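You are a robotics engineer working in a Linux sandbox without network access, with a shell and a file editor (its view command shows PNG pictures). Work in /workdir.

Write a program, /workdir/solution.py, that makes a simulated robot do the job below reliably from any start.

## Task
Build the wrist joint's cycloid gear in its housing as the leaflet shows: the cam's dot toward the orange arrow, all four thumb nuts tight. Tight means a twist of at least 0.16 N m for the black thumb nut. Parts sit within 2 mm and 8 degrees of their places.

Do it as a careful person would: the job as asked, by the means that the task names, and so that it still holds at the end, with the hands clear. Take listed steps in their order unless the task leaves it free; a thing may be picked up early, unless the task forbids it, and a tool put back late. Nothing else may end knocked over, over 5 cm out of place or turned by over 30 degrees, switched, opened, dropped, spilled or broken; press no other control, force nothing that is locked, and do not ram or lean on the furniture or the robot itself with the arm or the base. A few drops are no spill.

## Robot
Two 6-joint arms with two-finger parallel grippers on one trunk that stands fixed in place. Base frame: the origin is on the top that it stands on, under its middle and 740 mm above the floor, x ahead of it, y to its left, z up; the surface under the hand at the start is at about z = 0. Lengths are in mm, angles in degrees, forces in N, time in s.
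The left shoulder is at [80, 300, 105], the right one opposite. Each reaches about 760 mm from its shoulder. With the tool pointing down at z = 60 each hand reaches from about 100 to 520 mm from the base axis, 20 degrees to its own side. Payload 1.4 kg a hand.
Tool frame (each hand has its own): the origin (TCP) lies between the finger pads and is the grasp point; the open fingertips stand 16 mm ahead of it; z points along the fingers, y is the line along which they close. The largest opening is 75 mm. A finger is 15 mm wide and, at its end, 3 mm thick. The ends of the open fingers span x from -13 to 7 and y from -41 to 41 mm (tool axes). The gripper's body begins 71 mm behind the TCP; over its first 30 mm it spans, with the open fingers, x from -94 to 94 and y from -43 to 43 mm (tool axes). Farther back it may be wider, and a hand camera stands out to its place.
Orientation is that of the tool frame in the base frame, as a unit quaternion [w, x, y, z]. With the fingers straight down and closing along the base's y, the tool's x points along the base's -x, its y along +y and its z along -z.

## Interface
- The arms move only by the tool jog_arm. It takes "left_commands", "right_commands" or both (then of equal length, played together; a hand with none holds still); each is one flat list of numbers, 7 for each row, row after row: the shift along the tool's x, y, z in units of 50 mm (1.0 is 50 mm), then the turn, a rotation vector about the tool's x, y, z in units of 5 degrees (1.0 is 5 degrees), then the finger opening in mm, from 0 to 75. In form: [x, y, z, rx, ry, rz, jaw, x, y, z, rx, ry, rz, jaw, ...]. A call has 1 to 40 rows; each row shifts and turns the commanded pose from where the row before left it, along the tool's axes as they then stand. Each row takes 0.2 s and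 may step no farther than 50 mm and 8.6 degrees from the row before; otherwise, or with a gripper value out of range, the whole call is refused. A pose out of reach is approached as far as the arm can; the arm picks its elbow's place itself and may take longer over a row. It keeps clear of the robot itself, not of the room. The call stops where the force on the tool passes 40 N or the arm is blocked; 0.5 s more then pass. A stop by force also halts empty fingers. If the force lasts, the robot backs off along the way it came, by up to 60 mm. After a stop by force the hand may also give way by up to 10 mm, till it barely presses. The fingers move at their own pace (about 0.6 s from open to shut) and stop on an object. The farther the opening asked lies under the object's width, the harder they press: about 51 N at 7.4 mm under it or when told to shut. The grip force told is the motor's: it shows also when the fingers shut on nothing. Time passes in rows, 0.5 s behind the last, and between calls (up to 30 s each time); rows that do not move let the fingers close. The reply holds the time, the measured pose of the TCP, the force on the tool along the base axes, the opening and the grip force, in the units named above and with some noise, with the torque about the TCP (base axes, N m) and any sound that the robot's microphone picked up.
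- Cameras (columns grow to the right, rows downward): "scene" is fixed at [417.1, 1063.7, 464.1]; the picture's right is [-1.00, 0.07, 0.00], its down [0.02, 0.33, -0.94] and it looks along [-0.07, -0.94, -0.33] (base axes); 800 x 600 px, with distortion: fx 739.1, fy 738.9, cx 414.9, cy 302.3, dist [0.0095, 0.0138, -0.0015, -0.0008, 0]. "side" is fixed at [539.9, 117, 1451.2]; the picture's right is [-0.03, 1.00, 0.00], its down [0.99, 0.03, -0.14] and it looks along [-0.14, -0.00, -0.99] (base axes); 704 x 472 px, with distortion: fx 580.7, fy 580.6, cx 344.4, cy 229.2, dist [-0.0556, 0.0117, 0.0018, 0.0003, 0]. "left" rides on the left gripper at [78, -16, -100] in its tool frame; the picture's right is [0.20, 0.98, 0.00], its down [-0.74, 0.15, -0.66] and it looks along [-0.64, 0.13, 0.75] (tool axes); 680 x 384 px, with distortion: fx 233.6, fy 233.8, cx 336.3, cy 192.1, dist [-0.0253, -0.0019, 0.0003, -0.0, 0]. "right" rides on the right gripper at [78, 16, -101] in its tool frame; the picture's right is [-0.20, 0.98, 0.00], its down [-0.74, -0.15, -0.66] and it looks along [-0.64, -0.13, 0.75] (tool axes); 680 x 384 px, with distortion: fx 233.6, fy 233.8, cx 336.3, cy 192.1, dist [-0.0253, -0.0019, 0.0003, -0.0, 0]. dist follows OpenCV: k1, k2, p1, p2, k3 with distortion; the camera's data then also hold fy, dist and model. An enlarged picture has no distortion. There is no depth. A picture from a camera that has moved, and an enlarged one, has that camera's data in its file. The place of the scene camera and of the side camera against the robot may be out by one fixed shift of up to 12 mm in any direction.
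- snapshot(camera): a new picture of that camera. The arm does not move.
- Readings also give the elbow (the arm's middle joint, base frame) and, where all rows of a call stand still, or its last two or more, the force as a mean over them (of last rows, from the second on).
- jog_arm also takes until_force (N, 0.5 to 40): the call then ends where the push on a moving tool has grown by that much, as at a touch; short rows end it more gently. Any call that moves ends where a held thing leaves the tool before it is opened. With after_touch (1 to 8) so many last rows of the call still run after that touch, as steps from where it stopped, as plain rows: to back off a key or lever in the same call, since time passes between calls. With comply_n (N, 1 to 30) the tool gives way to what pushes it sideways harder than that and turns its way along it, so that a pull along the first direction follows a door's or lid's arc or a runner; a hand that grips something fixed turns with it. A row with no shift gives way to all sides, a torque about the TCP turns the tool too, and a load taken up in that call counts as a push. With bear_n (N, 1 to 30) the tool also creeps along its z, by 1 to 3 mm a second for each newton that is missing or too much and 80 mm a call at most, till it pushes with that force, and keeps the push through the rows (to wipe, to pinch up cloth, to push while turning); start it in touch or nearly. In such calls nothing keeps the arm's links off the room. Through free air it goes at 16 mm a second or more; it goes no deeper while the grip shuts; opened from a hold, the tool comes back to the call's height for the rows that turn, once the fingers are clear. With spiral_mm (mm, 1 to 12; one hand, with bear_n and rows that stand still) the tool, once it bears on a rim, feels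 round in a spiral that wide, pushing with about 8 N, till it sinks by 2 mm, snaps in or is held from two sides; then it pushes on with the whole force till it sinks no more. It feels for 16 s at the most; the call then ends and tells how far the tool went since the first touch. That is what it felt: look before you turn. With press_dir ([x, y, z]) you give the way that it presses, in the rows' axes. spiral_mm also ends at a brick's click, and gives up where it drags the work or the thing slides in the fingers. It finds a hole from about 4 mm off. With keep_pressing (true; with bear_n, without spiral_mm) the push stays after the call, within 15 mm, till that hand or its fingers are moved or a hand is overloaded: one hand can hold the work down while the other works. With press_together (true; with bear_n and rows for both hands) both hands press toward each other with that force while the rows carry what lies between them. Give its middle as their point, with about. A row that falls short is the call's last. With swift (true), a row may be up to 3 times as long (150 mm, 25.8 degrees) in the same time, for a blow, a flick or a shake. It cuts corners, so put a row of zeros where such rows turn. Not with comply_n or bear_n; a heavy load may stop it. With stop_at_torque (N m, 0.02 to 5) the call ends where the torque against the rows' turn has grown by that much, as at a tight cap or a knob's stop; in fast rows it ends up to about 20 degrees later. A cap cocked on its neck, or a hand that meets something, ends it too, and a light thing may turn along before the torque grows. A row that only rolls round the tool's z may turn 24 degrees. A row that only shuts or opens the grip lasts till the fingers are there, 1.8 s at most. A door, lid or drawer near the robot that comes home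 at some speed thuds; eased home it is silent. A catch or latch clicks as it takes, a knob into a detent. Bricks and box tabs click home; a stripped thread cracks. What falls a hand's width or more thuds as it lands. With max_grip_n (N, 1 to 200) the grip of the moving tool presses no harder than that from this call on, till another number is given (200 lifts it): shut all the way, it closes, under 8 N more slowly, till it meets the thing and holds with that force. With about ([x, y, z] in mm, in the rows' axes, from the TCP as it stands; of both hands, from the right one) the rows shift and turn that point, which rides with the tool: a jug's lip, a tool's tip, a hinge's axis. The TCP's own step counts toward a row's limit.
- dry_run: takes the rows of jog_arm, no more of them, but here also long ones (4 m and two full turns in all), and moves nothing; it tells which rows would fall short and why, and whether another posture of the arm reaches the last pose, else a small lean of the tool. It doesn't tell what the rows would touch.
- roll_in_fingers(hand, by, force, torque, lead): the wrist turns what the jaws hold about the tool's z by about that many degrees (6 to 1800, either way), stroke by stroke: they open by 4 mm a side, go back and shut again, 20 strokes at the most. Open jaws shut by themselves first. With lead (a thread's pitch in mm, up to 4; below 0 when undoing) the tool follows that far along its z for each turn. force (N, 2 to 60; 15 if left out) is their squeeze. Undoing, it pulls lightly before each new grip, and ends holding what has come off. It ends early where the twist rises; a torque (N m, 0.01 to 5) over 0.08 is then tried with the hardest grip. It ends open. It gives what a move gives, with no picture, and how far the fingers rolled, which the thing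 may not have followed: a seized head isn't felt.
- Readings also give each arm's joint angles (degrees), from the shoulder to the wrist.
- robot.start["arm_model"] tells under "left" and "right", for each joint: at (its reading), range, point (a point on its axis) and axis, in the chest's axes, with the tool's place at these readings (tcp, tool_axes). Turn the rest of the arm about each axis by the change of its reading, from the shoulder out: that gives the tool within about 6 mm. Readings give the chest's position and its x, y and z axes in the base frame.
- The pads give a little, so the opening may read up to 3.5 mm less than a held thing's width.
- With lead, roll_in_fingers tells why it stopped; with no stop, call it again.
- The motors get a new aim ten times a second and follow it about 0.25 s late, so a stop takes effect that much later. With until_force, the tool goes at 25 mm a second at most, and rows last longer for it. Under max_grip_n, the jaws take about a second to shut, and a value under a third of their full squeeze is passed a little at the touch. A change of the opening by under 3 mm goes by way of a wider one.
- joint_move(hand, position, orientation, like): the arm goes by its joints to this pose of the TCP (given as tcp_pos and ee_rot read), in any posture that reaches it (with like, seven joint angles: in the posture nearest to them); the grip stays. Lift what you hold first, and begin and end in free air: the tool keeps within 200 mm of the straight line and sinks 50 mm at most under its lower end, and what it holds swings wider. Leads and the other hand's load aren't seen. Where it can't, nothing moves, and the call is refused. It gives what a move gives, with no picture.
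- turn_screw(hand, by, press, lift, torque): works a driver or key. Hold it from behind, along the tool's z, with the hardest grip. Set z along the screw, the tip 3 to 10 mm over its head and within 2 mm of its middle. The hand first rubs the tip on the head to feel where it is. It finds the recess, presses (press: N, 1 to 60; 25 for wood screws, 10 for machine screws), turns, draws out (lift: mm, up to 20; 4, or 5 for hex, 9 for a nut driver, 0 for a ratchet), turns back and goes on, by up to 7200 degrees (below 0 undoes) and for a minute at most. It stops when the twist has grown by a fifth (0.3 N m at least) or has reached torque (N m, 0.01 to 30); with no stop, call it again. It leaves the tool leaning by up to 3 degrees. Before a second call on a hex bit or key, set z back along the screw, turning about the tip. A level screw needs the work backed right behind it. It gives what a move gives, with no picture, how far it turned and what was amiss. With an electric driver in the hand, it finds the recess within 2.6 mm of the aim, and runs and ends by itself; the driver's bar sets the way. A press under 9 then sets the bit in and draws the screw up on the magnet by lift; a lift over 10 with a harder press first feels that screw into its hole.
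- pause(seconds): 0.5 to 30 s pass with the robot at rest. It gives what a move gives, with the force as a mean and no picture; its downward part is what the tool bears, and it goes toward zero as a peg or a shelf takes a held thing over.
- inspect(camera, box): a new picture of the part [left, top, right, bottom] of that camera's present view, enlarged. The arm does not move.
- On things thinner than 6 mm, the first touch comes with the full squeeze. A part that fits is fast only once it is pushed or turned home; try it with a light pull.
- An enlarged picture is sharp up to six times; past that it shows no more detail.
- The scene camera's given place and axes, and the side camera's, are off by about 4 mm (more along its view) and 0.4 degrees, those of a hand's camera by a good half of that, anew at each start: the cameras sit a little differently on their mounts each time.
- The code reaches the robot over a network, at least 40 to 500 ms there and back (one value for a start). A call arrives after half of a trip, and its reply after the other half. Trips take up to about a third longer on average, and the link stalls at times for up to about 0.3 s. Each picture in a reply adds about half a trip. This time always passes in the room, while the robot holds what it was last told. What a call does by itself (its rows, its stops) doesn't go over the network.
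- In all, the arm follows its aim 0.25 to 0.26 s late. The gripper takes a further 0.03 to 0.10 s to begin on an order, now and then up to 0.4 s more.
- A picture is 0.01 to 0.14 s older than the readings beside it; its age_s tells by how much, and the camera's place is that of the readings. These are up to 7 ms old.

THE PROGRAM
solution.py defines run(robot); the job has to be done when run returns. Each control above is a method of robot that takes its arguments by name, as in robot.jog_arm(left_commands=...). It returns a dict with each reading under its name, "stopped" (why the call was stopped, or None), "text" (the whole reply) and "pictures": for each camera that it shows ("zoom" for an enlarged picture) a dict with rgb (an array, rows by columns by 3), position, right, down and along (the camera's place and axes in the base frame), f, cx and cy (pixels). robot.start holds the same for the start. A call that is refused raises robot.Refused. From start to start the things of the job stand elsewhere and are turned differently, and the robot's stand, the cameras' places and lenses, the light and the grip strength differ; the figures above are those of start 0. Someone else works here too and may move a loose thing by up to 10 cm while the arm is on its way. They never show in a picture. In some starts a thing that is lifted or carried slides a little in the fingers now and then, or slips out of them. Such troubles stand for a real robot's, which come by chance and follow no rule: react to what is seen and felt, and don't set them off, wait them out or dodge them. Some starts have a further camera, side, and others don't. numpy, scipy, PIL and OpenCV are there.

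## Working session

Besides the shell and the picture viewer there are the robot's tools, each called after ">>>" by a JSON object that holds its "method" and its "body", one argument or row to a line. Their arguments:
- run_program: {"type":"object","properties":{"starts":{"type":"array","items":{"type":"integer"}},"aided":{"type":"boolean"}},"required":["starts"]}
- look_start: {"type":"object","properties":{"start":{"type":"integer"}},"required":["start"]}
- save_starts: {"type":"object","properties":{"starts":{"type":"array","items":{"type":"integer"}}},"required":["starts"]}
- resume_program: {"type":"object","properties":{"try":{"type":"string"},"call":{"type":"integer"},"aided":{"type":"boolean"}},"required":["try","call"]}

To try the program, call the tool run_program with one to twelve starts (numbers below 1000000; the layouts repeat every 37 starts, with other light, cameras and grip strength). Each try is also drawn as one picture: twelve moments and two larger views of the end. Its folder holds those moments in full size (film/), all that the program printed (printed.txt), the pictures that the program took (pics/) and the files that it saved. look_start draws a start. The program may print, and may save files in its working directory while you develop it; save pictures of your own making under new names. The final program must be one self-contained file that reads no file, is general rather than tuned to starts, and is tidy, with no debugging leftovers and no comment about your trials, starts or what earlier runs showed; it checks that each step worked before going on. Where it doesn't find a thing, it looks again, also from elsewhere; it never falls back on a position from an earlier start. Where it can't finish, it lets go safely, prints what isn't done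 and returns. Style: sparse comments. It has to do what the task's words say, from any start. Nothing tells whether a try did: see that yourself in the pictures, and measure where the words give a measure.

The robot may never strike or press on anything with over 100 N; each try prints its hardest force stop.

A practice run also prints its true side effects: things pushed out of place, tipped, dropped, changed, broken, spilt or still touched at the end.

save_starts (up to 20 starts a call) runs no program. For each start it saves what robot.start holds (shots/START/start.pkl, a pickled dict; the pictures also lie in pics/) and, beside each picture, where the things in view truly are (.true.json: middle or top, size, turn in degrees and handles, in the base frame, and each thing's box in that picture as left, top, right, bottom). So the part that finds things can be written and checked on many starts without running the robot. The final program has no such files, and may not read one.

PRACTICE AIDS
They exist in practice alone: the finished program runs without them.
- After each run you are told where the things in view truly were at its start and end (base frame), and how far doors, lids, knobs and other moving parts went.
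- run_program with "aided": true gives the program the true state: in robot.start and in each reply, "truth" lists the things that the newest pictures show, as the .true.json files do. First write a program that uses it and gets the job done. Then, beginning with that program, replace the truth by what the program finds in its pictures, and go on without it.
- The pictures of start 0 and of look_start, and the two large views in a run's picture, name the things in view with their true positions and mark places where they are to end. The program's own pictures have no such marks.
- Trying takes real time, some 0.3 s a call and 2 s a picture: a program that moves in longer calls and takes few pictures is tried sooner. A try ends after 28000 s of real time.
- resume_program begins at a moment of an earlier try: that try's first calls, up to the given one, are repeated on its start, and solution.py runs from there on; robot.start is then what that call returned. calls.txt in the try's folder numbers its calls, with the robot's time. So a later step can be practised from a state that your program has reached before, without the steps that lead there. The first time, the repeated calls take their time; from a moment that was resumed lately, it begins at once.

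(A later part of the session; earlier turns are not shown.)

```bash
cd /workdir && cat mod/75_plan.py mod/80_hands.py
```

```text
# ---------------------------------------------------------------- choosing grasps

PITCHES = np.array([-24, -12, 0, 10, 18, 26, 34, 42, 50]) * DEG
ALL_PITCHES = np.arange(-36, 53, 4) * DEG
HOVER = 42.0
SPARE_OPENING = 10.0


def grasp(tip, pitch, turn, offset=0.0):
    """The tool's pose in a level frame under a part, with the lowest corner of the fingertips at the height tip."""
    height = tip + 5 * np.cos(pitch) + 6.5 * abs(np.sin(pitch))
    return spin(2, turn) @ shift(offset, 0, height) @ spin(1, np.pi - pitch) @ shift(-0.5, 0, -11)


def stands(pose):
    return tilt_of(pose) < 30 * DEG


def footing(kind, pose):
    """The frame in which the grasps on a part are given."""
    if stands(pose):
        return pose
    heading = np.arctan2(pose[1, 2], pose[0, 2]) if tilt_of(pose) < 165 * DEG else 0.0
    return upright(*kind.waist(pose)[:2], kind.lowest(pose), heading)


def grasps(kind, pitches=PITCHES, offsets=(0,), tips=None):
    """Rows of grasps that go evenly round a standing part, and how ill each suits for setting it in."""
    count = {DISC: 7, FLANGE: 35}.get(kind, 36)
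    turns = np.arange(count) * 2 * np.pi / count
    # The disc is taken by two of its pins, as its rim has to go between the rollers.
    sides = ((0, DISC_PINS[1, 0]), (np.pi, -DISC_PINS[1, 0])) if kind is DISC else ((0, 0),)
    options, unsuited = [], []
    for (rank, tip), pitch, offset, (first, ahead) in product(enumerate(tips or kind.tips), pitches, offsets, sides):
        # How far the fingers' ends pass the part's axis, just under its top.
        bite = (np.sign(pitch) * offset + 5 * abs(np.sin(pitch)) - 6.5 * np.cos(pitch)
                + (kind.height - 2.5 - tip) / np.tan(max(abs(pitch), 0.1)))
        if bite < 2.5:
            continue
        options.append(grasp(tip, pitch, first + turns, ahead + offset))
        # With a corner of the cover toward it, the camera still sees two edges of the housing.
        blinded = 2 * np.cos(2 * turns) ** 2 * (kind is COVER)
        unsuited.append(0.8 * rank + abs(offset) + ((pitch / DEG - (20 if kind is COVER else 10)) / 18) ** 2 + blinded)
    return np.array(options), np.array(unsuited)


def makeshift_grasps(kind, pose, rough=False):
    """Grasps for moving a part about, and how ill each suits for standing it up; rough ones come from any side."""
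    if stands(pose):
        options, unsuited = grasps(kind, ALL_PITCHES, (0, -3, 3), (*kind.tips, kind.height - 5.5))
        return options, 0.3 * unsuited
    tip = max(2.5, kind.waist(pose)[2] - kind.lowest(pose) - 7)
    turns = np.arange(0, 360, 15 if rough or tilt_of(pose) > 165 * DEG else 180) * DEG
    options = np.array([grasp(tip + rise, pitch, turns) for rise in (0, 3) for pitch in ALL_PITCHES])
    high = np.repeat([0, 1.5], len(ALL_PITCHES))[:, None]
    if rough:
        return options, high + 2 * np.sin(2 * turns) ** 2
    holds = inv(footing(kind, pose) @ options) @ pose
    left = np.min([tilt_of(grasp(0, pitch, 0) @ holds) for pitch in ALL_PITCHES[1:-1]], 0)
    return options, high + (left - left.min()) / (5 * DEG)


def backed_off(tools, distance):
    """Tool poses drawn back, halfway between upward and along the fingers."""
    return shift(*np.moveaxis(unit(UP - tools[..., :3, 2]) * distance, -1, 0)) @ tools


def alike(costs, kind):
    """For each grasp, the least cost among those that the part's symmetry makes the same."""
    count = costs.shape[-1]
    folds = kind.folds or count
    return np.tile(costs.reshape(*costs.shape[:-1], folds, count // folds).min(-2), folds)


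@dataclass
class Plan:
    cost: float = np.inf
    arm: Arm = None
    thing: Thing = None
    grasp: np.ndarray = None
    direct: bool = False
    spare: float = SPARE_OPENING
    rough: bool = False


def cheapest(*plans):
    return min(plans, key=lambda plan: plan.cost, default=Plan())


class Planner(Scout):
    def effort(self, arm, path, jaw):
        """What it costs to lead the tool along path (stages by poses)."""
        q = arm.joints(path.reshape(len(path), -1, 4, 4), 2.5 * DEG)
        cost = np.full(q.shape[1], np.inf)
        rows = np.nonzero(~np.isnan(q).any((0, 2)))[0]
        if len(rows):
            rows = rows[self.room.clearance(arm, q[0, rows], jaw, enough=2) > 0.8]
        if len(rows):
            q = q[:, rows]
            gap = np.min([self.room.clearance(arm, stage, jaw, enough=9) for stage in q[1:]], 0)
            spare = np.minimum(q - LOWEST, HIGHEST - q).min((0, 2))
            cost[rows] = (np.where(gap > 1.5, (6 / gap.clip(1.5) - 1).clip(0) * 1.5, np.inf)
                          + (q[0, :, 4] / (35 * DEG)) ** 2 + 0.4 * (q[0, :, 5] / (90 * DEG)) ** 2
                          + (1 - spare / (8 * DEG)).clip(0) + 1.5 * arm.strain(q[0]) ** 2)
            if path[..., 0, 3].min() < 220:
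                cost[rows] += 0.5 * np.maximum(*(self.room.crowding(arm, q[stage], jaw) for stage in (0, -1)))
        return cost.reshape(path.shape[1:-2])

    def table_effort(self, arm, tools, jaw):
        """The cost of coming down to these poses and leaving them; more where the housing blocks the view."""
        path = np.array([backed_off(tools, distance) for distance in (0, 5, 20, HOVER)])
        back = inv(self.room.housing)
        eyes, tips = (path[-1] @ arm.mount())[..., :3, 3], (tools @ shift(z=14))[..., :3, 3]
        sight = apply(back, np.linspace(tips, eyes, 14)[1:].reshape(-1, 3))
        blind = (distance_to(HOUSING_BULK, sight) < 0).reshape(13, *tools.shape[:-2]).any(0)
        return self.effort(arm, path, jaw) + 3.5 * blind

    def take_effort(self, thing, options, spare):
        tools, jaw = footing(thing.kind, thing.pose) @ options, thing.kind.width + spare
        if thing.on_table():
            return np.array([self.table_effort(arm, tools, jaw) for arm in self.arms])
        return np.array([self.seat_effort(arm, tools, jaw, HOVER) for arm in self.arms])

    def seat_effort(self, arm, tools, jaw, rise):
        return self.effort(arm, np.array([shift(z=z) @ tools for z in (0, 4, rise / 3, rise * 2 / 3, rise)]), jaw)

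    def free_spots(self, arm, thing, count):
        """Places of the table, seen to be bare, where a part may be put down within easy reach."""
        room = self.room
        gaps = np.full(len(self.cells), 45.0)
        solids = [f[:2] for f in room.fixtures()] + [(t.kind.shape, t.pose) for t in room.loose() if t is not thing]
        for shape, pose in solids:
            gaps = np.minimum(gaps, distance_to(shape, apply(inv(pose), self.cells + 3 * UP)) - thing.kind.radius)
        beside = distance_to(HOUSING_BULK, apply(inv(room.housing), self.cells + 3 * UP)) - thing.kind.radius
        gaps = np.minimum(gaps, beside - 25)
        home = min(self.arms, key=lambda other: norm(other.foot - room.housing[:3, 3]))
        score = gaps / 12 - norm(self.cells - thing.middle(), axis=1) / 250
        score -= ((norm(self.cells - home.foot, axis=1) - 330) / 150) ** 2
        score -= ((norm(self.cells - arm.foot, axis=1) - 400) / 220) ** 2
        score[~self.bare | (gaps < 10) | (self.cells[:, 0] < 60)] = -np.inf
        spots = []
        while len(spots) < count and np.isfinite(score.max()):
            spots.append(self.cells[score.argmax()])
            score[norm(self.cells - spots[-1], axis=1) < 70] = -np.inf
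        return spots

    def best_of(self, thing, options, costs, direct=False, spare=SPARE_OPENING, rough=False):
        costs = costs + thing.misses * self.rng.uniform(0, 3, costs.shape)
        arm, row, column = np.unravel_index(costs.argmin(), costs.shape)
        return Plan(costs.min(), self.arms[arm], thing, options[row, column], direct, spare, rough)

    def plan_move(self, thing):
        """The best way to take a part up so as to put it down elsewhere on the table."""
        plan = Plan()
        if stands(thing.pose):
            options, unsuited = grasps(thing.kind)
            plan = self.best_of(thing, options, self.take_effort(thing, options, SPARE_OPENING) + 0.2 * unsuited)
        options, unsuited = makeshift_grasps(thing.kind, thing.pose)
        for spare, extra in ((SPARE_OPENING, 1), (6, 4)):
            if plan.cost > extra + 5:
                costs = self.take_effort(thing, options, spare) + unsuited + extra
                plan = cheapest(plan, self.best_of(thing, options, costs, spare=spare))
        if plan.cost > 9 and not stands(thing.pose) and thing.kind.radius < 20:
            options, unsuited = makeshift_grasps(thing.kind, thing.pose, True)
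            costs = self.take_effort(thing, options, 12) + unsuited + 8 + 3 * thing.moves
            plan = cheapest(plan, self.best_of(thing, options, costs, spare=12, rough=True))
        return plan

    def plan(self, thing, seat):
        """The best way to bring a part to its seat: at once, or by way of another place on the table."""
        kind = thing.kind
        options, unsuited = grasps(kind)
        target = self.room.housing @ kind.seats[seat]
        fit = np.array([self.seat_effort(arm, target @ options, kind.width + 5, hover_height(kind, seat))
                        + (norm(arm.foot - target[:3, 3]) / 450) ** 3 for arm in self.arms])
        fit = alike(fit, kind) + unsuited
        plan, detour = Plan(), fit.min() + 3.5 + 3 * thing.moves
        if stands(thing.pose):
            plan = self.best_of(thing, options, self.take_effort(thing, options, SPARE_OPENING) + fit, True)
        if plan.cost > detour:
            move = self.plan_move(thing)
            move.cost += detour
            plan = cheapest(plan, move)
        return plan


def hover_height(kind, seat):
    """How far over its seat a part is clear of all that stands on the housing."""
    return (BEARING.mouth if kind in (BEARING, COVER, NUT) else STUD_TOP) + 9 - kind.seats[seat][2, 3]


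# ---------------------------------------------------------------- taking up and putting down

class Handler(Planner):
    def sight(self, arm, thing, tool):
        """Comes to a pose over a part and measures it; None if it is no longer where it was."""
        kind, room, planned = thing.kind, self.room, thing.pose
        points = cage(thing.pose, kind.radius * 0.65, kind.height)
        screens = room.screens(arm, thing, near=points[0])
        q, looker = self.vantage(arm, tool, points, screens, 0.9), arm
        by_housing = norm(thing.middle() - room.housing[:3, 3]) < 150
        blind = by_housing and self.in_view(arm, q[None], points, arm.jaw, screens).mean() < 0.55
        if blind:
            looker = self.take_outlook(points, screens)
        else:
            self.go(arm, q)
        self.notice(looker)
        if thing not in room.things:
            return None
        pose = self.measure(looker, thing)
        if pose is None:
            self.lose(thing)
            return None
        if blind:
            correction = room.housing @ inv(self.look_at_housing(looker, room.housing))
            pose = correction @ pose
            if thing.on_table():
                pose = toward_table(kind, pose, (correction @ looker.camera())[:3, 3])
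        moved = step_of(inv(footing(kind, planned)) @ footing(kind, pose))
        log("sight", kind.name, arm.name, "blind" * int(blind), "q", arm.q / DEG, "moved", moved / [DEG, DEG, DEG, 1, 1, 1], "lag", (arm.aimed() - arm.q) / DEG)  #dev
        thing.pose = shift(z=-kind.lowest(pose) * thing.on_table()) @ pose
        if norm(moved[3:5]) + 50 * norm(moved[:3]) > 14:
            return None
        if abs(arm.aimed() - arm.joints(tool)).max() > DEG:
            self.go(arm, arm.joints(tool), 15.0 if blind else 10.0)
        return self.look_at_housing(arm, room.housing) @ inv(room.housing) @ pose if blind else pose

    def measure(self, arm, thing):
        """The pose in which a loose part shows from here, on the table or astray on the housing; None if not there."""
        kind = thing.kind
        if thing.on_table():
            pose = self.identify(arm, [kind], thing.middle(), 12, thing)[1]
            if pose is None:
                return None
            floor = kind.lowest(pose)
            return turned_like(shift(z=np.clip(floor, -4, 4) - floor) @ pose, thing.pose, kind)
        others = self.room.screens(arm, thing)
        picture = arm.zoom(cage(thing.pose, kind.radius + 9, kind.height))
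        guesses = scan(picture, kind.shape, tilted(thing.pose, 6 * DEG), 6, others, size=130)[:5]
        fit = best_fit(picture, kind.shape, guesses, [0.1, 0.1, 0.1, 2, 2, 2], 1.5, others, thing.pose)
        log("  astray", kind.name, fit.quality, fit.count, show("astray", picture, (kind.shape, fit.pose, others)))  #dev
        return turned_like(fit.pose, thing.pose, kind) if fit.quality > 0.6 else None

    def pick(self, plan):
        """Takes up a part; False if things do not stand as the plan took them to."""
        arm, thing, kind = plan.arm, plan.thing, plan.thing.kind
        on_table = thing.on_table()

        def above(tool, distance):
            return backed_off(tool, distance) if on_table else shift(z=distance) @ tool

        arm.jaw = kind.width + plan.spare
        pose = self.sight(arm, thing, above(footing(kind, thing.pose) @ plan.grasp, HOVER))
        if pose is None:
            return False
        goal = footing(kind, pose) @ plan.grasp
        on_map = arm.joints(footing(kind, thing.pose) @ plan.grasp)
        if np.isnan(arm.joints(goal) + on_map).any() or self.room.clearance(arm, on_map, arm.jaw) < 0:
            return False
        arm.steer(above(goal, 16))
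        if plan.spare < SPARE_OPENING or arm.strain(on_map) > 0.3:
            for distance in (16, 3):
                arm.settle(above(goal, distance), 1.0)
                seen = self.measure(arm, thing)
                if seen is not None and norm(step_of(inv(pose) @ seen) * np.repeat([50, 1], 3)) < 14:
                    log("  again", (seen - pose)[:3, 3])  #dev
                    pose, goal = seen, footing(kind, seen) @ plan.grasp
                arm.nudge(above(goal, 3))
        else:
            arm.steer(above(goal, 3))
        arm.settle(goal)
        log("  at", (inv(goal) @ arm.tool())[:3, 3], "lag", (arm.aimed() - arm.q) / DEG)  #dev
        # Gently at first: a part that is caught by its edge would shoot out under the full squeeze.
        narrowest = min(kind.width, kind.height) if plan.rough else kind.width
        arm.grip(narrowest - 5, 7)
        log("  soft", arm.width, arm.reply[arm.name + "_gripper_force"])  #dev
        if arm.holds():
            arm.grip(narrowest - 8.2)
        log("  width", arm.width, arm.reply[arm.name + "_gripper_force"], (inv(goal) @ arm.tool())[:3, 3])  #dev
        if not arm.holds() or arm.width > kind.width + (8 if plan.rough else 3):
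            arm.grip(max(kind.width, arm.width) + plan.spare)
            arm.steer(above(goal, HOVER))
            return False
        arm.load, arm.hold = thing, inv(arm.tool()) @ pose
        arm.hold = shift(y=-kind.waist(arm.hold)[1]) @ arm.hold
        arm.first_hold = None if plan.rough else arm.hold
        arm.steer(above(goal, 20))
        arm.nudge(above(goal, HOVER))
        self.study_hold(arm)
        return True

    def study_hold(self, arm):
        """Measures how the part sits in the fingers."""
        kind, expected = arm.load.kind, arm.held_pose()
        if not arm.holds():
            raise Trouble(f"the {kind.name} has left the fingers")
        if arm.first_hold is None:
            return
        picture = arm.zoom(cage(expected, kind.radius + 5, kind.height))
        closing = np.outer(arm.hold[1, :3], arm.hold[1, :3])
        pivot = apply(inv(arm.hold), [0, 0, 11])
        lever = np.block([[np.eye(3), np.zeros((3, 3))], [np.cross(pivot, np.eye(3)).T, np.eye(3)]])

        def doubt(size):
            turns = (0.3 * DEG) ** 2 * np.eye(3) + (size * DEG) ** 2 * (closing + np.diag([0, 0, 1.5]))
            shifts = size ** 2 * (np.eye(3) - closing) + 0.4 ** 2 * closing
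            return lever @ block_diag(turns, shifts) @ lever.T

        others = self.room.screens(arm, arm.load, near=expected[:3, 3])
        guesses = scan(picture, kind.shape, [expected], 2.5, others, size=160) + [(0, expected)]
        fit = best_fit(picture, kind.shape, guesses, doubt(1.2), 1.0, others, arm.tool() @ arm.first_hold)
        if fit.count < 35:
            return
        if fit.quality < 0.8:
            about = arm.tool() @ shift(z=11)
            poses = [about @ spin(1, tilt * DEG) @ inv(about) @ expected @ spin(2, yaw * DEG)
                     for tilt in range(-30, 31, 5) for yaw in ((0, -6, 6) if kind.folds else (0,))]
            guesses = scan(picture, kind.shape, poses, 9, others, size=120)[:6]
            other = best_fit(picture, kind.shape, guesses, doubt(5), 2.0, others)
            if other.quality > max(0.7, fit.quality + 0.08):
                fit, arm.first_hold = other, inv(arm.tool()) @ other.pose
                log("  SLID", step_of(inv(expected) @ other.pose) / [DEG, DEG, DEG, 1, 1, 1])  #dev
        log("  hold", kind.name, fit.quality, fit.count, (inv(arm.tool()) @ fit.pose - arm.first_hold)[:3, 3], step_of(inv(arm.tool() @ arm.first_hold) @ fit.pose)[:3] / DEG, show("hold", picture, (kind.shape, fit.pose, others)))  #dev
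        if fit.quality > 0.6:
            arm.hold = inv(arm.tool()) @ fit.pose

    def let_go(self, arm, pose, spare):
        thing = arm.load
        thing.pose, arm.load = pose, None
        arm.grip(thing.kind.width + spare)

    def put_down(self, arm):
        """Puts the held part on a free place of the table, as upright as the arm can."""
        thing, kind = arm.load, arm.load.kind
        self.notice(arm)
        axis = arm.hold[:3, 2]
        pitches = wrap(np.arctan2(-axis[0], -axis[2]) + np.arange(0, 360, 4) * DEG)
        tools = spin(1, np.pi - pitches[abs(pitches - 6 * DEG) < 58 * DEG])
        tilts = tilt_of(tools @ arm.hold)
        middles = (tools @ arm.hold @ shift(z=kind.height / 2))[:, :3, 3]
        tools = shift(-middles[:, 0], -middles[:, 1], -kind.lowest(tools @ arm.hold)) @ tools
        drops = (2.5 - np.min([(tools @ shift(x, 0, 16))[:, 2, 3] for x in (-5.5, 7)], 0)).clip(0)
        tools = np.array([[shift(*spot) @ upright(0, 0, drops, heading * DEG) @ tools for heading in range(0, 360, 20)]
                          for spot in self.free_spots(arm, thing, 6)])
        if tools.size == 0:
            raise Trouble(f"there is no room for the {kind.name}")
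        costs = self.table_effort(arm, tools, kind.width + SPARE_OPENING) + drops / 2 + tilts / (4 * DEG)
        costs += 0.4 * np.arange(len(tools))[:, None, None]
        if not np.isfinite(costs.min()):
            raise Trouble(f"there is no way to put the {kind.name} down")
        goal = tools[np.unravel_index(costs.argmin(), costs.shape)]
        planned = goal @ arm.hold
        self.go(arm, arm.joints(backed_off(goal, HOVER)))
        self.study_hold(arm)
        goal = shift(z=max(0, -kind.lowest(goal @ arm.hold))) @ goal
        arm.steer(backed_off(goal, 12))
        arm.nudge(shift(z=-2) @ goal, 4)
        log("  put", kind.name, planned[:3, 3], tilt_of(planned) / DEG, "off", (arm.tool() - goal)[:3, 3])  #dev
        tilt = min((0, *kind.lies), key=lambda rest: abs(rest * DEG - tilt_of(planned)))
        rest = kind.resting(kind.middle(planned), tilt * DEG, np.arctan2(planned[1, 2], planned[0, 2]))
        self.let_go(arm, rest @ spin(2, yaw_of(inv(rest) @ planned)), SPARE_OPENING)
        thing.moves += 1
        arm.steer(backed_off(goal, HOVER))

    def plan_pull(self, thing, short=0.0):
        """An arm, a pose that lays its shut fingers on a part's far edge, and a shift that brings the part nearer.

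        The arm may fall short of that pose by the given distance."""
        kind, room, middle = thing.kind, self.room, thing.middle()
        arm = min(self.arms, key=lambda other: norm(other.foot - middle))
        out = np.arctan2(*(middle - arm.foot)[1::-1])
        points = apply(thing.pose, kind.shape.samples[:, :3])
        points = points[norm(points - middle, axis=1) < 30]
        rolls = (-105, -90, -75, -60, 60, 75, 90, 105)
        heading, pitch, roll, bite = np.array(list(product(range(-48, 49, 4), range(43, 74, 3), rolls, (8, 5)))).T
        edges = points[(points @ np.c_[polar(0.3, out + heading * DEG), np.ones(len(heading))].T).argmax(0)]
        tools = (upright(*edges.T, out + heading * DEG) @ spin(1, np.pi - pitch * DEG) @ upright(0, 0, bite - 16, roll * DEG)
                 @ shift(np.interp(abs(roll), (75, 90, 105), (-6, 0, 7)), np.sign(roll) * (3 + bite / 7)))
        reached = shift(*polar(-short, out)) @ tools
        costs = ((pitch - 40) / 10) ** 2 + 8 - bite + abs(abs(roll) - 90) / 15
        room.things.remove(thing)
        costs += self.effort(arm, np.array([shift(z=z) @ reached for z in (-1, 0, 18, HOVER)]), 0)
        order = np.argsort(costs)[:25]
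        solids = [f[:2] for f in room.fixtures()] + [(t.kind.shape, t.pose) for t in room.things]
        best = (np.inf, arm, None, None)
        for length, aside in product((85, 55, 30), range(-45, 46, 15)):
            pull = np.r_[polar(-length, out + aside * DEG), 0]
            way = np.linspace(0, pull, 9)[1:] + np.r_[middle[:2], 3]
            if all(distance_to(shape, apply(inv(pose), way)).min() > kind.radius + 4 for shape, pose in solids):
                path = np.array([shift(*pull * part - UP) @ reached[order] for part in np.linspace(0, 1, 5)])
                total = costs[order] + self.effort(arm, path, 0) + ((aside - heading[order]) / 10) ** 2 - length / 15
                best = min(best, (total.min(), arm, tools[order][total.argmin()], pull), key=lambda option: option[0])
        room.things.append(thing)
        if np.isfinite(best[0]):
            return best[1:]
        return self.plan_pull(thing, short + 6) if short < 18 else None

    def pull_near(self, thing, arm, tool, pull):
        """Draws a part that lies beyond grasp over the table."""
        arm.jaw, hook = 0.0, shift(*-thing.middle()) @ tool
        shortfalls = np.outer(np.arange(0, 25, 1.5), unit((arm.foot - thing.middle()) * (1, 1, 0)))

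        def laid_on(part, rises=(-6, 18)):
            """The fingers on the part's far edge, or as near to that as the arm gets."""
            tools = shift(*(thing.kind.middle(part) + shortfalls).T) @ hook
            return tools[np.isnan(arm.joints(np.array([shift(z=z) @ tools for z in rises]))).any((0, 2)).argmin()]

        pose = self.sight(arm, thing, shift(z=HOVER) @ laid_on(thing.pose, [HOVER]))
        if pose is None:
            return
        for rise in (18, 8):
            goal = shift(z=rise) @ laid_on(pose)
            arm.nudge(goal)
            arm.settle(goal, 1.5)
            seen = self.measure(arm, thing)
            log("  hook", tilt_of(hook) / DEG, None if seen is None else (seen - pose)[:3, 3], arm.q / DEG)  #dev
            pose = pose if seen is None else seen
        tool = laid_on(pose)
        log("  short", (tool - shift(*thing.kind.middle(pose)) @ hook)[:3, 3])  #dev
        arm.settle(shift(z=4) @ tool, 1.0)
        parts = np.linspace(0, 1, 1 + round(norm(pull) / (0.75 * thing.kind.radius)))
        path = arm.joints(np.array([shift(*pull * part - 6 * UP) @ tool for part in parts]))
        if np.isnan(path).any():
            raise Trouble(f"the {thing.kind.name} is out of reach")
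        path += arm.aimed() - arm.q
        arm.move(path[:1], 4)
        log("  press", (arm.tool() - tool)[:3, 3], arm.force, show("press", arm.zoom(cage(pose, 30, 20))))  #dev
        start = shift(z=-thing.kind.lowest(pose)) @ pose
        for q in path[1:]:
            arm.move([q], 5)
            thing.pose = shift(*(arm.tool() - tool)[:2, 3]) @ start
            seen = self.measure(arm, thing)
            log("  pulled", (arm.tool() - tool)[:3, 3], arm.force, None if seen is None else ((seen - thing.pose)[:3, 3], tilt_of(seen) / DEG))  #dev
            if seen is not None and norm((thing.kind.middle(seen) - thing.middle())[:2]) > 6:
                thing.pose = shift(z=-thing.kind.lowest(seen)) @ seen
                break
        arm.nudge(shift(z=HOVER) @ arm.tool())
        self.notice(arm)
```

```bash
cd /workdir && cat mod/45_arm.py mod/50_sight.py mod/15_dev.py
```

```text
# ---------------------------------------------------------------- one arm

class Arm:
    """Joint angles are those of the motors; poses are true ones, by way of the calibration."""

    # Doubts about the joints' zeros, the foot's place and the camera's seat.
    DOUBT = np.r_[np.array([3, 2, 3, 4, 4, 3]) * DEG, 12, 12, 12, [0.3 * DEG] * 3, 2.3, 2.3, 3.5]

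    def __init__(self, robot, name):
        self.robot, self.name, self.side = robot, name, 1 if name == "left" else -1
        self.foot = np.array([60.0, 300.0 * self.side, 0.0])
        self.read(robot.start)
        self.lens = Picture(robot.start["pictures"][name])
        self.told_mount = inv(self.told) @ self.lens.told
        self.aim, self.jaw = self.told, 75.0
        self.error = np.zeros(15)
        self.sightings, self.fingertips = [], None
        self.certainty = np.eye(15)
        self.load = self.hold = self.first_hold = None
        self.tone = None
        self.drags = [0.06]  # twists that the joints' friction showed while a nut ran free
        self.rest = np.array([-10 * self.side, -20, 65, 85, 0, 0]) * DEG

    def read(self, reply):
        w, x, y, z = reply[self.name + "_ee_rot"]
        self.told = shift(*reply[self.name + "_tcp_pos"])
        self.told[:3, :3] = Rotation.from_quat([x, y, z, w]).as_matrix()
        angles = np.array(reply[self.name + "_joint angles"], float) * DEG
        rough = (angles[[0, 1, 3, 4, 5, 6]] - [0, 0, 0, 0, np.pi / 2, 0]) * np.where([1, 0, 0, 0, 1, 1], -self.side, 1)
        exact = solve(self.told, self.foot)
        self.q = exact if abs(exact - rough).max() < 0.5 * DEG else rough
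        self.width = float(reply[self.name + "_grip_width"])
        self.force = np.array(reply[self.name + "_force"], float)
        self.torque = np.array(reply[self.name + "_torque"], float)
        self.reply = reply  #dev

    def frames(self, q, error=None):
        error = self.error if error is None else error
        return frames(q + error[:6], self.foot + error[6:9])

    def tool(self, q=None):
        return self.frames(self.q if q is None else q)[..., 6, :, :]

    def mount(self, error=None):
        return self.told_mount @ motion((self.error if error is None else error)[9:])

    def camera(self, q=None, error=None):
        return self.frames(self.q if q is None else q, error)[..., 6, :, :] @ self.mount(error)

    def true_foot(self):
        """Where the foot stands, given that the TCP is read about right in front of it."""
        return self.tool(READY)[:3, 3] - frames(READY, np.zeros(3))[6, :3, 3]

    def true_joints(self, q):
        return solve(self.tool(q), self.true_foot())

    def read_elbow(self, q):
        """The elbow's angle, less a part that is of no use where the readings overstate the reach."""
        overstated = polar(1.0, q[..., 0]) @ (self.true_foot() - self.foot - self.error[6:9])[:2]
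        return q[..., 2] - 0.5 * DEG * overstated.clip(0)

    def joints(self, T, spare=0.0):
        """The joint angles for tool poses; NaN where one is out of reach or nearer than spare to a limit."""
        q = solve(T, self.foot + self.error[6:9]) - self.error[:6]
        elbow = np.minimum(self.read_elbow(q), solve(T, self.true_foot())[..., 2])
        with np.errstate(invalid="ignore"):
            fine = ((q > LOWEST + spare) & (q < HIGHEST - spare)).all(-1) & (elbow > 20 * DEG + 3 * spare)
        return np.where(fine[..., None], q, np.nan)

    def strain(self, q):
        """Grows from zero as the elbow nears straight or the wrist nears the foot's axis; there readings mislead."""
        elbow = np.minimum(self.read_elbow(q), np.nan_to_num(self.true_joints(q)[..., 2]))
        wrist = self.frames(q)[..., 4, :2, 3]
        out = np.minimum(norm(wrist - self.true_foot()[:2], axis=-1), norm(wrist - self.foot[:2], axis=-1))
        return np.maximum((56 * DEG - elbow) / (12 * DEG), (110 - out) / 35).clip(0)

    def aimed(self):
        q = solve(self.aim, self.foot)
        return self.q if np.isnan(q).any() else q

    def held_pose(self):
        return self.tool() @ self.hold

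    def cargo(self):
        return (self.load.kind.shape, self.hold) if self.load else None

    def holds(self):
        return self.width > self.jaw + 3.3

    def calibrate(self, housing):
        """Fits the arm's errors to all that its camera has seen of the housing and the fingertips."""
        q = np.array([s[0] for s in self.sightings])
        seen = np.array([s[1] for s in self.sightings])
        whiten = np.array([s[2] for s in self.sightings])

        def misfit(error):
            gaps = inv(housing) @ self.camera(q, error) @ seen
            steps = np.c_[Rotation.from_matrix(gaps[:, :3, :3]).as_rotvec(), gaps[:, :3, 3]]
            rest = [error / self.DOUBT]
            if self.fingertips is not None:
                rest.append(apply(self.mount(error), self.fingertips) / 0.25)
            return np.r_[np.einsum("nij,nj->ni", whiten, steps).ravel(), np.concatenate(rest)]

        for round_ in range(5):
            gaps = misfit(self.error)
            J = np.array([misfit(self.error + step * 1e-4) - gaps for step in np.diag(self.DOUBT)]).T / 1e-4
            weight = np.ones(len(gaps))
            if round_ > 1:
                weight[:6 * len(q)] = np.repeat(1 / (1 + (gaps[:6 * len(q)].reshape(-1, 6) ** 2).sum(1) / 20), 6)
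            self.certainty = J.T @ (J * weight[:, None])
            self.error = self.error - self.DOUBT * np.linalg.solve(self.certainty, J.T @ (weight * gaps))
        self.chi = norm(gaps[:6 * len(q)].reshape(-1, 6), axis=1)  #dev

    def learn(self, fit, housing):
        """Takes in a sighting of the housing from where the arm stands."""
        seen = inv(self.camera()) @ fit.pose
        lever = apply(inv(fit.pose), self.frames(self.q)[4, :3, 3])
        sway = np.r_[np.eye(3), np.cross(lever, np.eye(3)).T] * 0.08 * DEG
        doubt = np.linalg.inv(fit.information + 1e-6 * np.eye(6)) + sway @ sway.T + np.diag([0, 0, 0, 0.1, 0.1, 0.1])
        self.sightings.append((self.q, seen, np.linalg.inv(np.linalg.cholesky(doubt))))
        self.calibrate(housing)

    # ---- pictures

    def picture(self, reply, name):
        picture = Picture(reply["pictures"][name])
        told = picture.told @ inv(self.told_mount)
        q = solve(told, self.foot)
        if abs(q - self.q).max() < 3 * DEG:
            self.told, self.q = told, q
        picture.place = self.camera()
        picture.hand = (hand_shape(self.width - 1.2 * bool(self.load)), inv(self.mount()))
        picture.jaw = self.width - 1.2 * bool(self.load)  #dev
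        return picture

    def snapshot(self):
        return self.picture(self.robot.snapshot(camera=self.name), self.name)

    def zoom(self, points):
        """An enlarged picture that takes in these points."""
        size = np.array([self.lens.width, self.lens.height])
        uv = self.lens.pixels(apply(inv(self.camera()), points)).clip(0, size)
        half = size * np.clip((np.ptp(uv, axis=0) / size).max(), 1 / 6, 1) / 2
        middle = np.clip((uv.min(0) + uv.max(0)) / 2, half, size - half)
        box = np.rint(np.r_[middle - half, middle + half]).astype(int).tolist()
        return self.picture(self.robot.inspect(camera=self.name, box=box), "zoom")

    # ---- moves

    def rows(self, path):
        """The rows that lead the commanded pose through these joint angles, and where they end."""
        poses = np.r_[[self.aim], frames(np.array(path), self.foot)[:, 6]]
        steps = np.array([step_of(T) for T in inv(poses[:-1]) @ poses[1:]])
        rows = np.c_[steps[:, 3:] / 50, steps[:, :3] / DEG / 5, np.full(len(steps), self.jaw)]
        return rows.ravel().tolist(), poses[-1]

    def play(self, path, **options):
        """Runs through joint angles, a row for each."""
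        for first in range(0, len(path), 40):
            rows, end = self.rows(path[first:first + 40])
            _before = (self.aimed(), self.q)  #dev
            try:
                reply = self.robot.jog_arm(**{self.name + "_commands": rows}, **options)
            except self.robot.Refused as refusal:
                raise Trouble(f"a move was refused: {refusal}")
            self.read(reply)
            self.aim = end
            odd(reply); rec(what="move", arm=self.name, before=_before, path=np.array(path[first:first + 40]), q=self.q, force=self.force, torque=self.torque, load=self.load and self.load.kind.name, jaw=self.jaw, width=self.width)  #dev
            if reply["stopped"] or "out of reach" in reply["text"]:
                self.aim_anew(reply)
                raise Trouble(f"the {self.name} arm was stopped: {reply['stopped'] or 'out of reach'}")

    def aim_anew(self, reply):
        """After a call was cut short, sets the commanded pose to a known one."""
        self.aim = self.told
        wanted = shift(z=3) @ self.told
        try:
            self.read(self.robot.joint_move(hand=self.name, position=wanted[:3, 3].tolist(),
                                            orientation=np.roll(Rotation.from_matrix(wanted[:3, :3]).as_quat(), 1).tolist(),
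                                            like=list(reply[self.name + "_joint angles"])))
            self.aim = wanted
            odd(self.reply); log("ANEW", (self.aimed() - self.q) / DEG)  #dev
        except self.robot.Refused as refusal:
            print(f"the {self.name} arm stays as it is: {refusal}")

    def trim_aim(self):
        """In free air, takes up any sideways drift between the commanded pose and the one reckoned."""
        self.aim = shift(*0.5 * (self.told - self.aim)[:2, 3]) @ self.aim

    def paced(self, corners, pace):
        """Joint angles along straight joint moves, at most pace mm a row, with a soft start and end."""
        fine = np.vstack([corners[:1]] + [np.linspace(a, b, 3 + int(abs(b - a).max() / DEG))[1:]
                                          for a, b in zip(corners, corners[1:])])
        T = frames(fine, self.foot)[:, 6]
        turned = Rotation.from_matrix((inv(T[:-1]) @ T[1:])[:, :3, :3]).magnitude()
        cost = np.maximum(norm(np.diff(T[:, :3, 3], axis=0), axis=1), turned / DEG * 5.6) / pace
        # The readings' error may change only slowly, or the true joints fall behind.
        cost = np.fmax(cost, abs(np.diff(self.true_joints(fine) - fine, axis=0)).max(1) / (0.7 * DEG))
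        cost = np.maximum(cost, abs(np.diff(fine[:, 2])) / (2 * DEG) * (self.strain(fine)[1:] - 0.7))
        cost = np.r_[0, np.cumsum(cost + 1e-9)]
        for count in range(1, 999):
            strides = np.minimum(np.minimum(np.arange(count), np.arange(count)[::-1]) * 0.35 + 0.35, 1)
            if strides.sum() >= cost[-1]:
                break
        marks = np.cumsum(strides) / strides.sum() * cost[-1]
        return np.array([np.interp(marks, cost, column) for column in fine.T]).T

    def move(self, corners, pace=45.0):
        self.play(self.paced(np.vstack([self.aimed(), corners]), pace))

    def steer(self, goal, pace=14.0, lead=0.0):
        """Aims the tool straight at a pose."""
        start = self.tool()
        step = step_of(inv(start) @ goal)
        path = self.joints(np.array([start @ motion(step * t) for t in np.linspace(0, 1, 7)[1:]]))
        if np.isnan(path[-1]).any():
            raise Trouble(f"the {self.name} arm cannot reach there")
        self.move(np.clip(path[~np.isnan(path[:, 0])] + lead, LOWEST - DEG, HIGHEST + DEG), pace)
        log("    steer", (goal - start)[:3, 3], "->", (self.tool() - goal)[:3, 3], "lag", (self.aimed() - self.q) / DEG, self.force)  #dev

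    def nudge(self, goal, pace=14.0):
        """Steers with the aim as far ahead as the joints now lag."""
        self.steer(goal, pace, np.clip(self.aimed() - self.q, -2 * DEG, 2 * DEG))

    def settle(self, goal, within=0.5, point=(0, 0, 8)):
        """Nudges the aim till the readings put a point of the tool where the goal has it."""
        wanted = self.joints(goal)
        for _ in range(3):
            miss = apply(goal, point) - apply(self.tool(), point)
            if norm(miss * (1, 1, 0.6)) < within or np.isnan(wanted).any():
                return
            self.move([np.clip(self.aimed() + 0.8 * (wanted - self.q), LOWEST - DEG, HIGHEST + DEG)])
            log("    settle", miss, "->", apply(goal, point) - apply(self.tool(), point))  #dev

    def grip(self, opening, force=200):
        self.jaw = float(np.clip(opening, 0, 75))
        self.play([self.aimed()], max_grip_n=force)


# ---------------------------------------------------------------- colours

def chroma(picture):
    """Per pixel: log of red over green, log of green over blue, log of green."""
    if "chroma" not in picture.cache:
        red, green, blue = cv2.split(np.log(cv2.GaussianBlur(picture.rgb.astype("f"), (0, 0), 0.8) + 8))
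        picture.cache["chroma"] = np.dstack([red - green, green - blue, green])
    return picture.cache["chroma"]


def pixel_grid(picture, step):
    return np.mgrid[step // 2:picture.height:step, step // 2:picture.width:step].transpose(1, 2, 0)[..., ::-1]


def table_tone(picture):
    """The chroma of the blue table top, which tells this camera's colour cast."""
    uv = pixel_grid(picture, 6).reshape(-1, 2)
    spots = picture.on_level(uv, 0)
    values = chroma(picture)[uv[:, 1], uv[:, 0]]
    values = values[(norm(spots[:, :2] - (300, 0), axis=1) < 450) & (values[:, 2] > 4.1)]
    usual = np.array([-0.15, -0.17])
    values = values[norm(values[:, :2] - usual, axis=1) < 0.18]
    if len(values) < 60:
        return np.r_[usual, 4.8]
    seeds = values[::len(values) // 60, :2]
    near = norm(values[:, :2] - seeds[:, None], axis=2) < 0.03
    return np.median(values[near[(near.sum(1) * np.exp(-12 * seeds.sum(1))).argmax()]], axis=0)


def colours(picture, tone):
    warm, yellow, light = cv2.split((chroma(picture) - tone).astype("f"))
    grey = (abs(warm - 0.13) < 0.13) & (abs(yellow - 0.13) < 0.15)
    return {"table": (abs(warm) < 0.06) & (abs(yellow) < 0.07) & (light > -0.7),
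            "gold": (yellow > 0.33) & (yellow > 1.4 * warm) & (warm > 0.14),
            "orange": (warm > 0.36) & (yellow > 0.5 * warm) & (yellow < 1.35 * warm),
            "red": (warm > 0.27) & (yellow < 0.55 * warm),
            "blue": (warm < -0.08) & (yellow < -0.09),
            "black": grey & (light < -0.55),
            "white": grey & (warm > 0.1) & (light > 0.05)}


def patches(mask, least=4):
    """The connected patches of a mask: their centres, their areas and a rim of pixels round each."""
    count, labels, stats, centres = cv2.connectedComponentsWithStats(mask.astype("u1"))
    for k in range(1, count):
        left, top, width, height, area = stats[k]
        if area >= least:
            window = np.s_[max(top - 7, 0):top + height + 7, max(left - 7, 0):left + width + 7]
            away = cv2.distanceTransform((labels[window] != k).astype("u1"), cv2.DIST_L2, 3)
            rim = np.zeros(mask.shape, bool)
            rim[window] = (away > 3) & (away < 7)
            yield centres[k], area, rim


def stands_out(picture, tone, kind, pose, others):
    """Whether a part fitted on the table has its own colour inside its outline, and table round it."""
    masks = colours(picture, tone)
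    hull = cv2.convexHull(outline(picture, kind.shape, pose, others)[1].astype(np.int32))
    inside = cv2.fillConvexPoly(np.zeros(picture.rgb.shape[:2], "u1"), hull, 1)
    depth = (cv2.distanceTransform(inside, cv2.DIST_L2, 3) - cv2.distanceTransform(1 - inside, cv2.DIST_L2, 3))
    depth /= np.sqrt(inside.sum()) + 1
    core, ring = depth > 0.055, abs(depth + 0.17) < 0.085
    v, u = np.nonzero(ring)
    if not core.any() or len(u) == 0:
        return False
    table = masks["table"][v, u][::5][unhidden(picture, picture.on_level(np.c_[u, v][::5], 1), others)]
    contrast = masks[kind.colour][core].mean() - masks[kind.colour][ring].mean()
    return contrast > {BEARING: 0.1, COVER: 0.2}.get(kind, 0.35) and table.sum() > 0.55 * len(table)


def housing_guesses(picture):
    """Poses of the housing that put its arrow on an orange patch, the likeliest first."""
    masks = colours(picture, table_tone(picture))
    found, nodded = [], copy(picture)
    for centre, area, rim in patches(masks["orange"], 3):
        guesses = []
        # Till it is calibrated, the camera may look a good deal higher or lower than it is read.
        for nod in np.array([0, -4, 4, -8, 8]) * DEG:
            nodded.place = picture.place @ spin(0, nod)
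            spot = nodded.on_level([centre], PLATE_HEIGHT)[0]
            size = area * apply(inv(nodded.place), spot)[2] ** 3 / picture.f ** 2 / (picture.place[2, 3] - PLATE_HEIGHT)
            if 8 < size < 200 and norm(spot[:2]) < 750 and masks["white"][rim].mean() > 0.25:
                poses = upright(*spot, np.arange(0, 360, 6) * DEG) @ shift(-51.5)
                guesses += scan(picture, HOUSING, picture.place @ inv(nodded.place) @ poses, 12, size=70)
        found += sorted(guesses, key=lambda item: -item[0])[:1]
    return sorted(found, key=lambda item: -item[0])

import time as _t, pickle as _p, os as _os, zlib as _z  #dev
np.set_printoptions(precision=2, suppress=True, linewidth=250)  #dev
_T0 = _t.process_time(); _NOW = [0.0]; _N = [0]  #dev
def log(*a):  #dev
    with open("log.txt", "a") as f: print("%6.1f %4.0f" % (_NOW[0], _t.process_time() - _T0), *[round(float(x), 2) if isinstance(x, (float, np.floating)) else x for x in a], file=f)  #dev
def rec(**d):  #dev
    with open("rec.pkl", "ab") as f: _p.dump(dict(d, t=_NOW[0]), f)  #dev
def odd(reply):  #dev
    _NOW[0] = reply["time"]  #dev
    for l in reply["text"].split("\n"):  #dev
        if l.split(":")[0].replace("left_", "").replace("right_", "") not in ("time", "tcp_pos", "ee_rot", "force", "torque", "grip_width", "gripper_force", "joint angles", "elbow", "chest position", "chest axes", "mean force", "stops so far") and "joints allow" not in l: log("  !", l[:260])  #dev
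def _save(s, name):  #dev
    _p.dump((s.__dict__ | {"arms": None, "room": None}, [dict(a.__dict__, robot=None, reply=None, load=None, lens=None) for a in s.arms], dict(housing=s.room.housing, leaflet=s.room.leaflet), [(t.kind.name, t.pose, t.seat) for t in s.room.things]), open(name + ".state", "wb")); log("STATE", name)  #dev
def _name(shape): return next((k.name for k in KINDS if k.shape is shape), "housing" if shape is HOUSING else "closed" if shape is CLOSED_HOUSING else None)  #dev
def show(name, picture, *items):  #dev
    im = (255 * (picture.rgb[:, :, ::-1] / 255.0) ** 0.8).astype("u1").copy(); _N[0] += 1  #dev
    for it, col in zip(items, [(0, 0, 255), (0, 255, 0), (255, 0, 255)] * 9):  #dev
        for u in outline(picture, *it)[1]: cv2.circle(im, tuple(int(x) for x in u * 16), 14, col, -1, cv2.LINE_AA, 4)  #dev
    it = items[0] if items else (None, None)  #dev
    rec(what="show", n=_N[0], name=name, key=_z.crc32(picture.rgb[::8, ::8].tobytes()), place=picture.place, kind=_name(it[0]), pose=it[1], others=[(_name(s), p) for s, p in (it[2] if len(it) > 2 else []) if _name(s)], jaw=getattr(picture, "jaw", None), mount=picture.hand and picture.hand[1])  #dev
    cv2.imwrite("ov_%03d_%s.jpg" % (_N[0], name.replace(" ", "_")), im, [1, 80]); return _N[0]  #dev
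```

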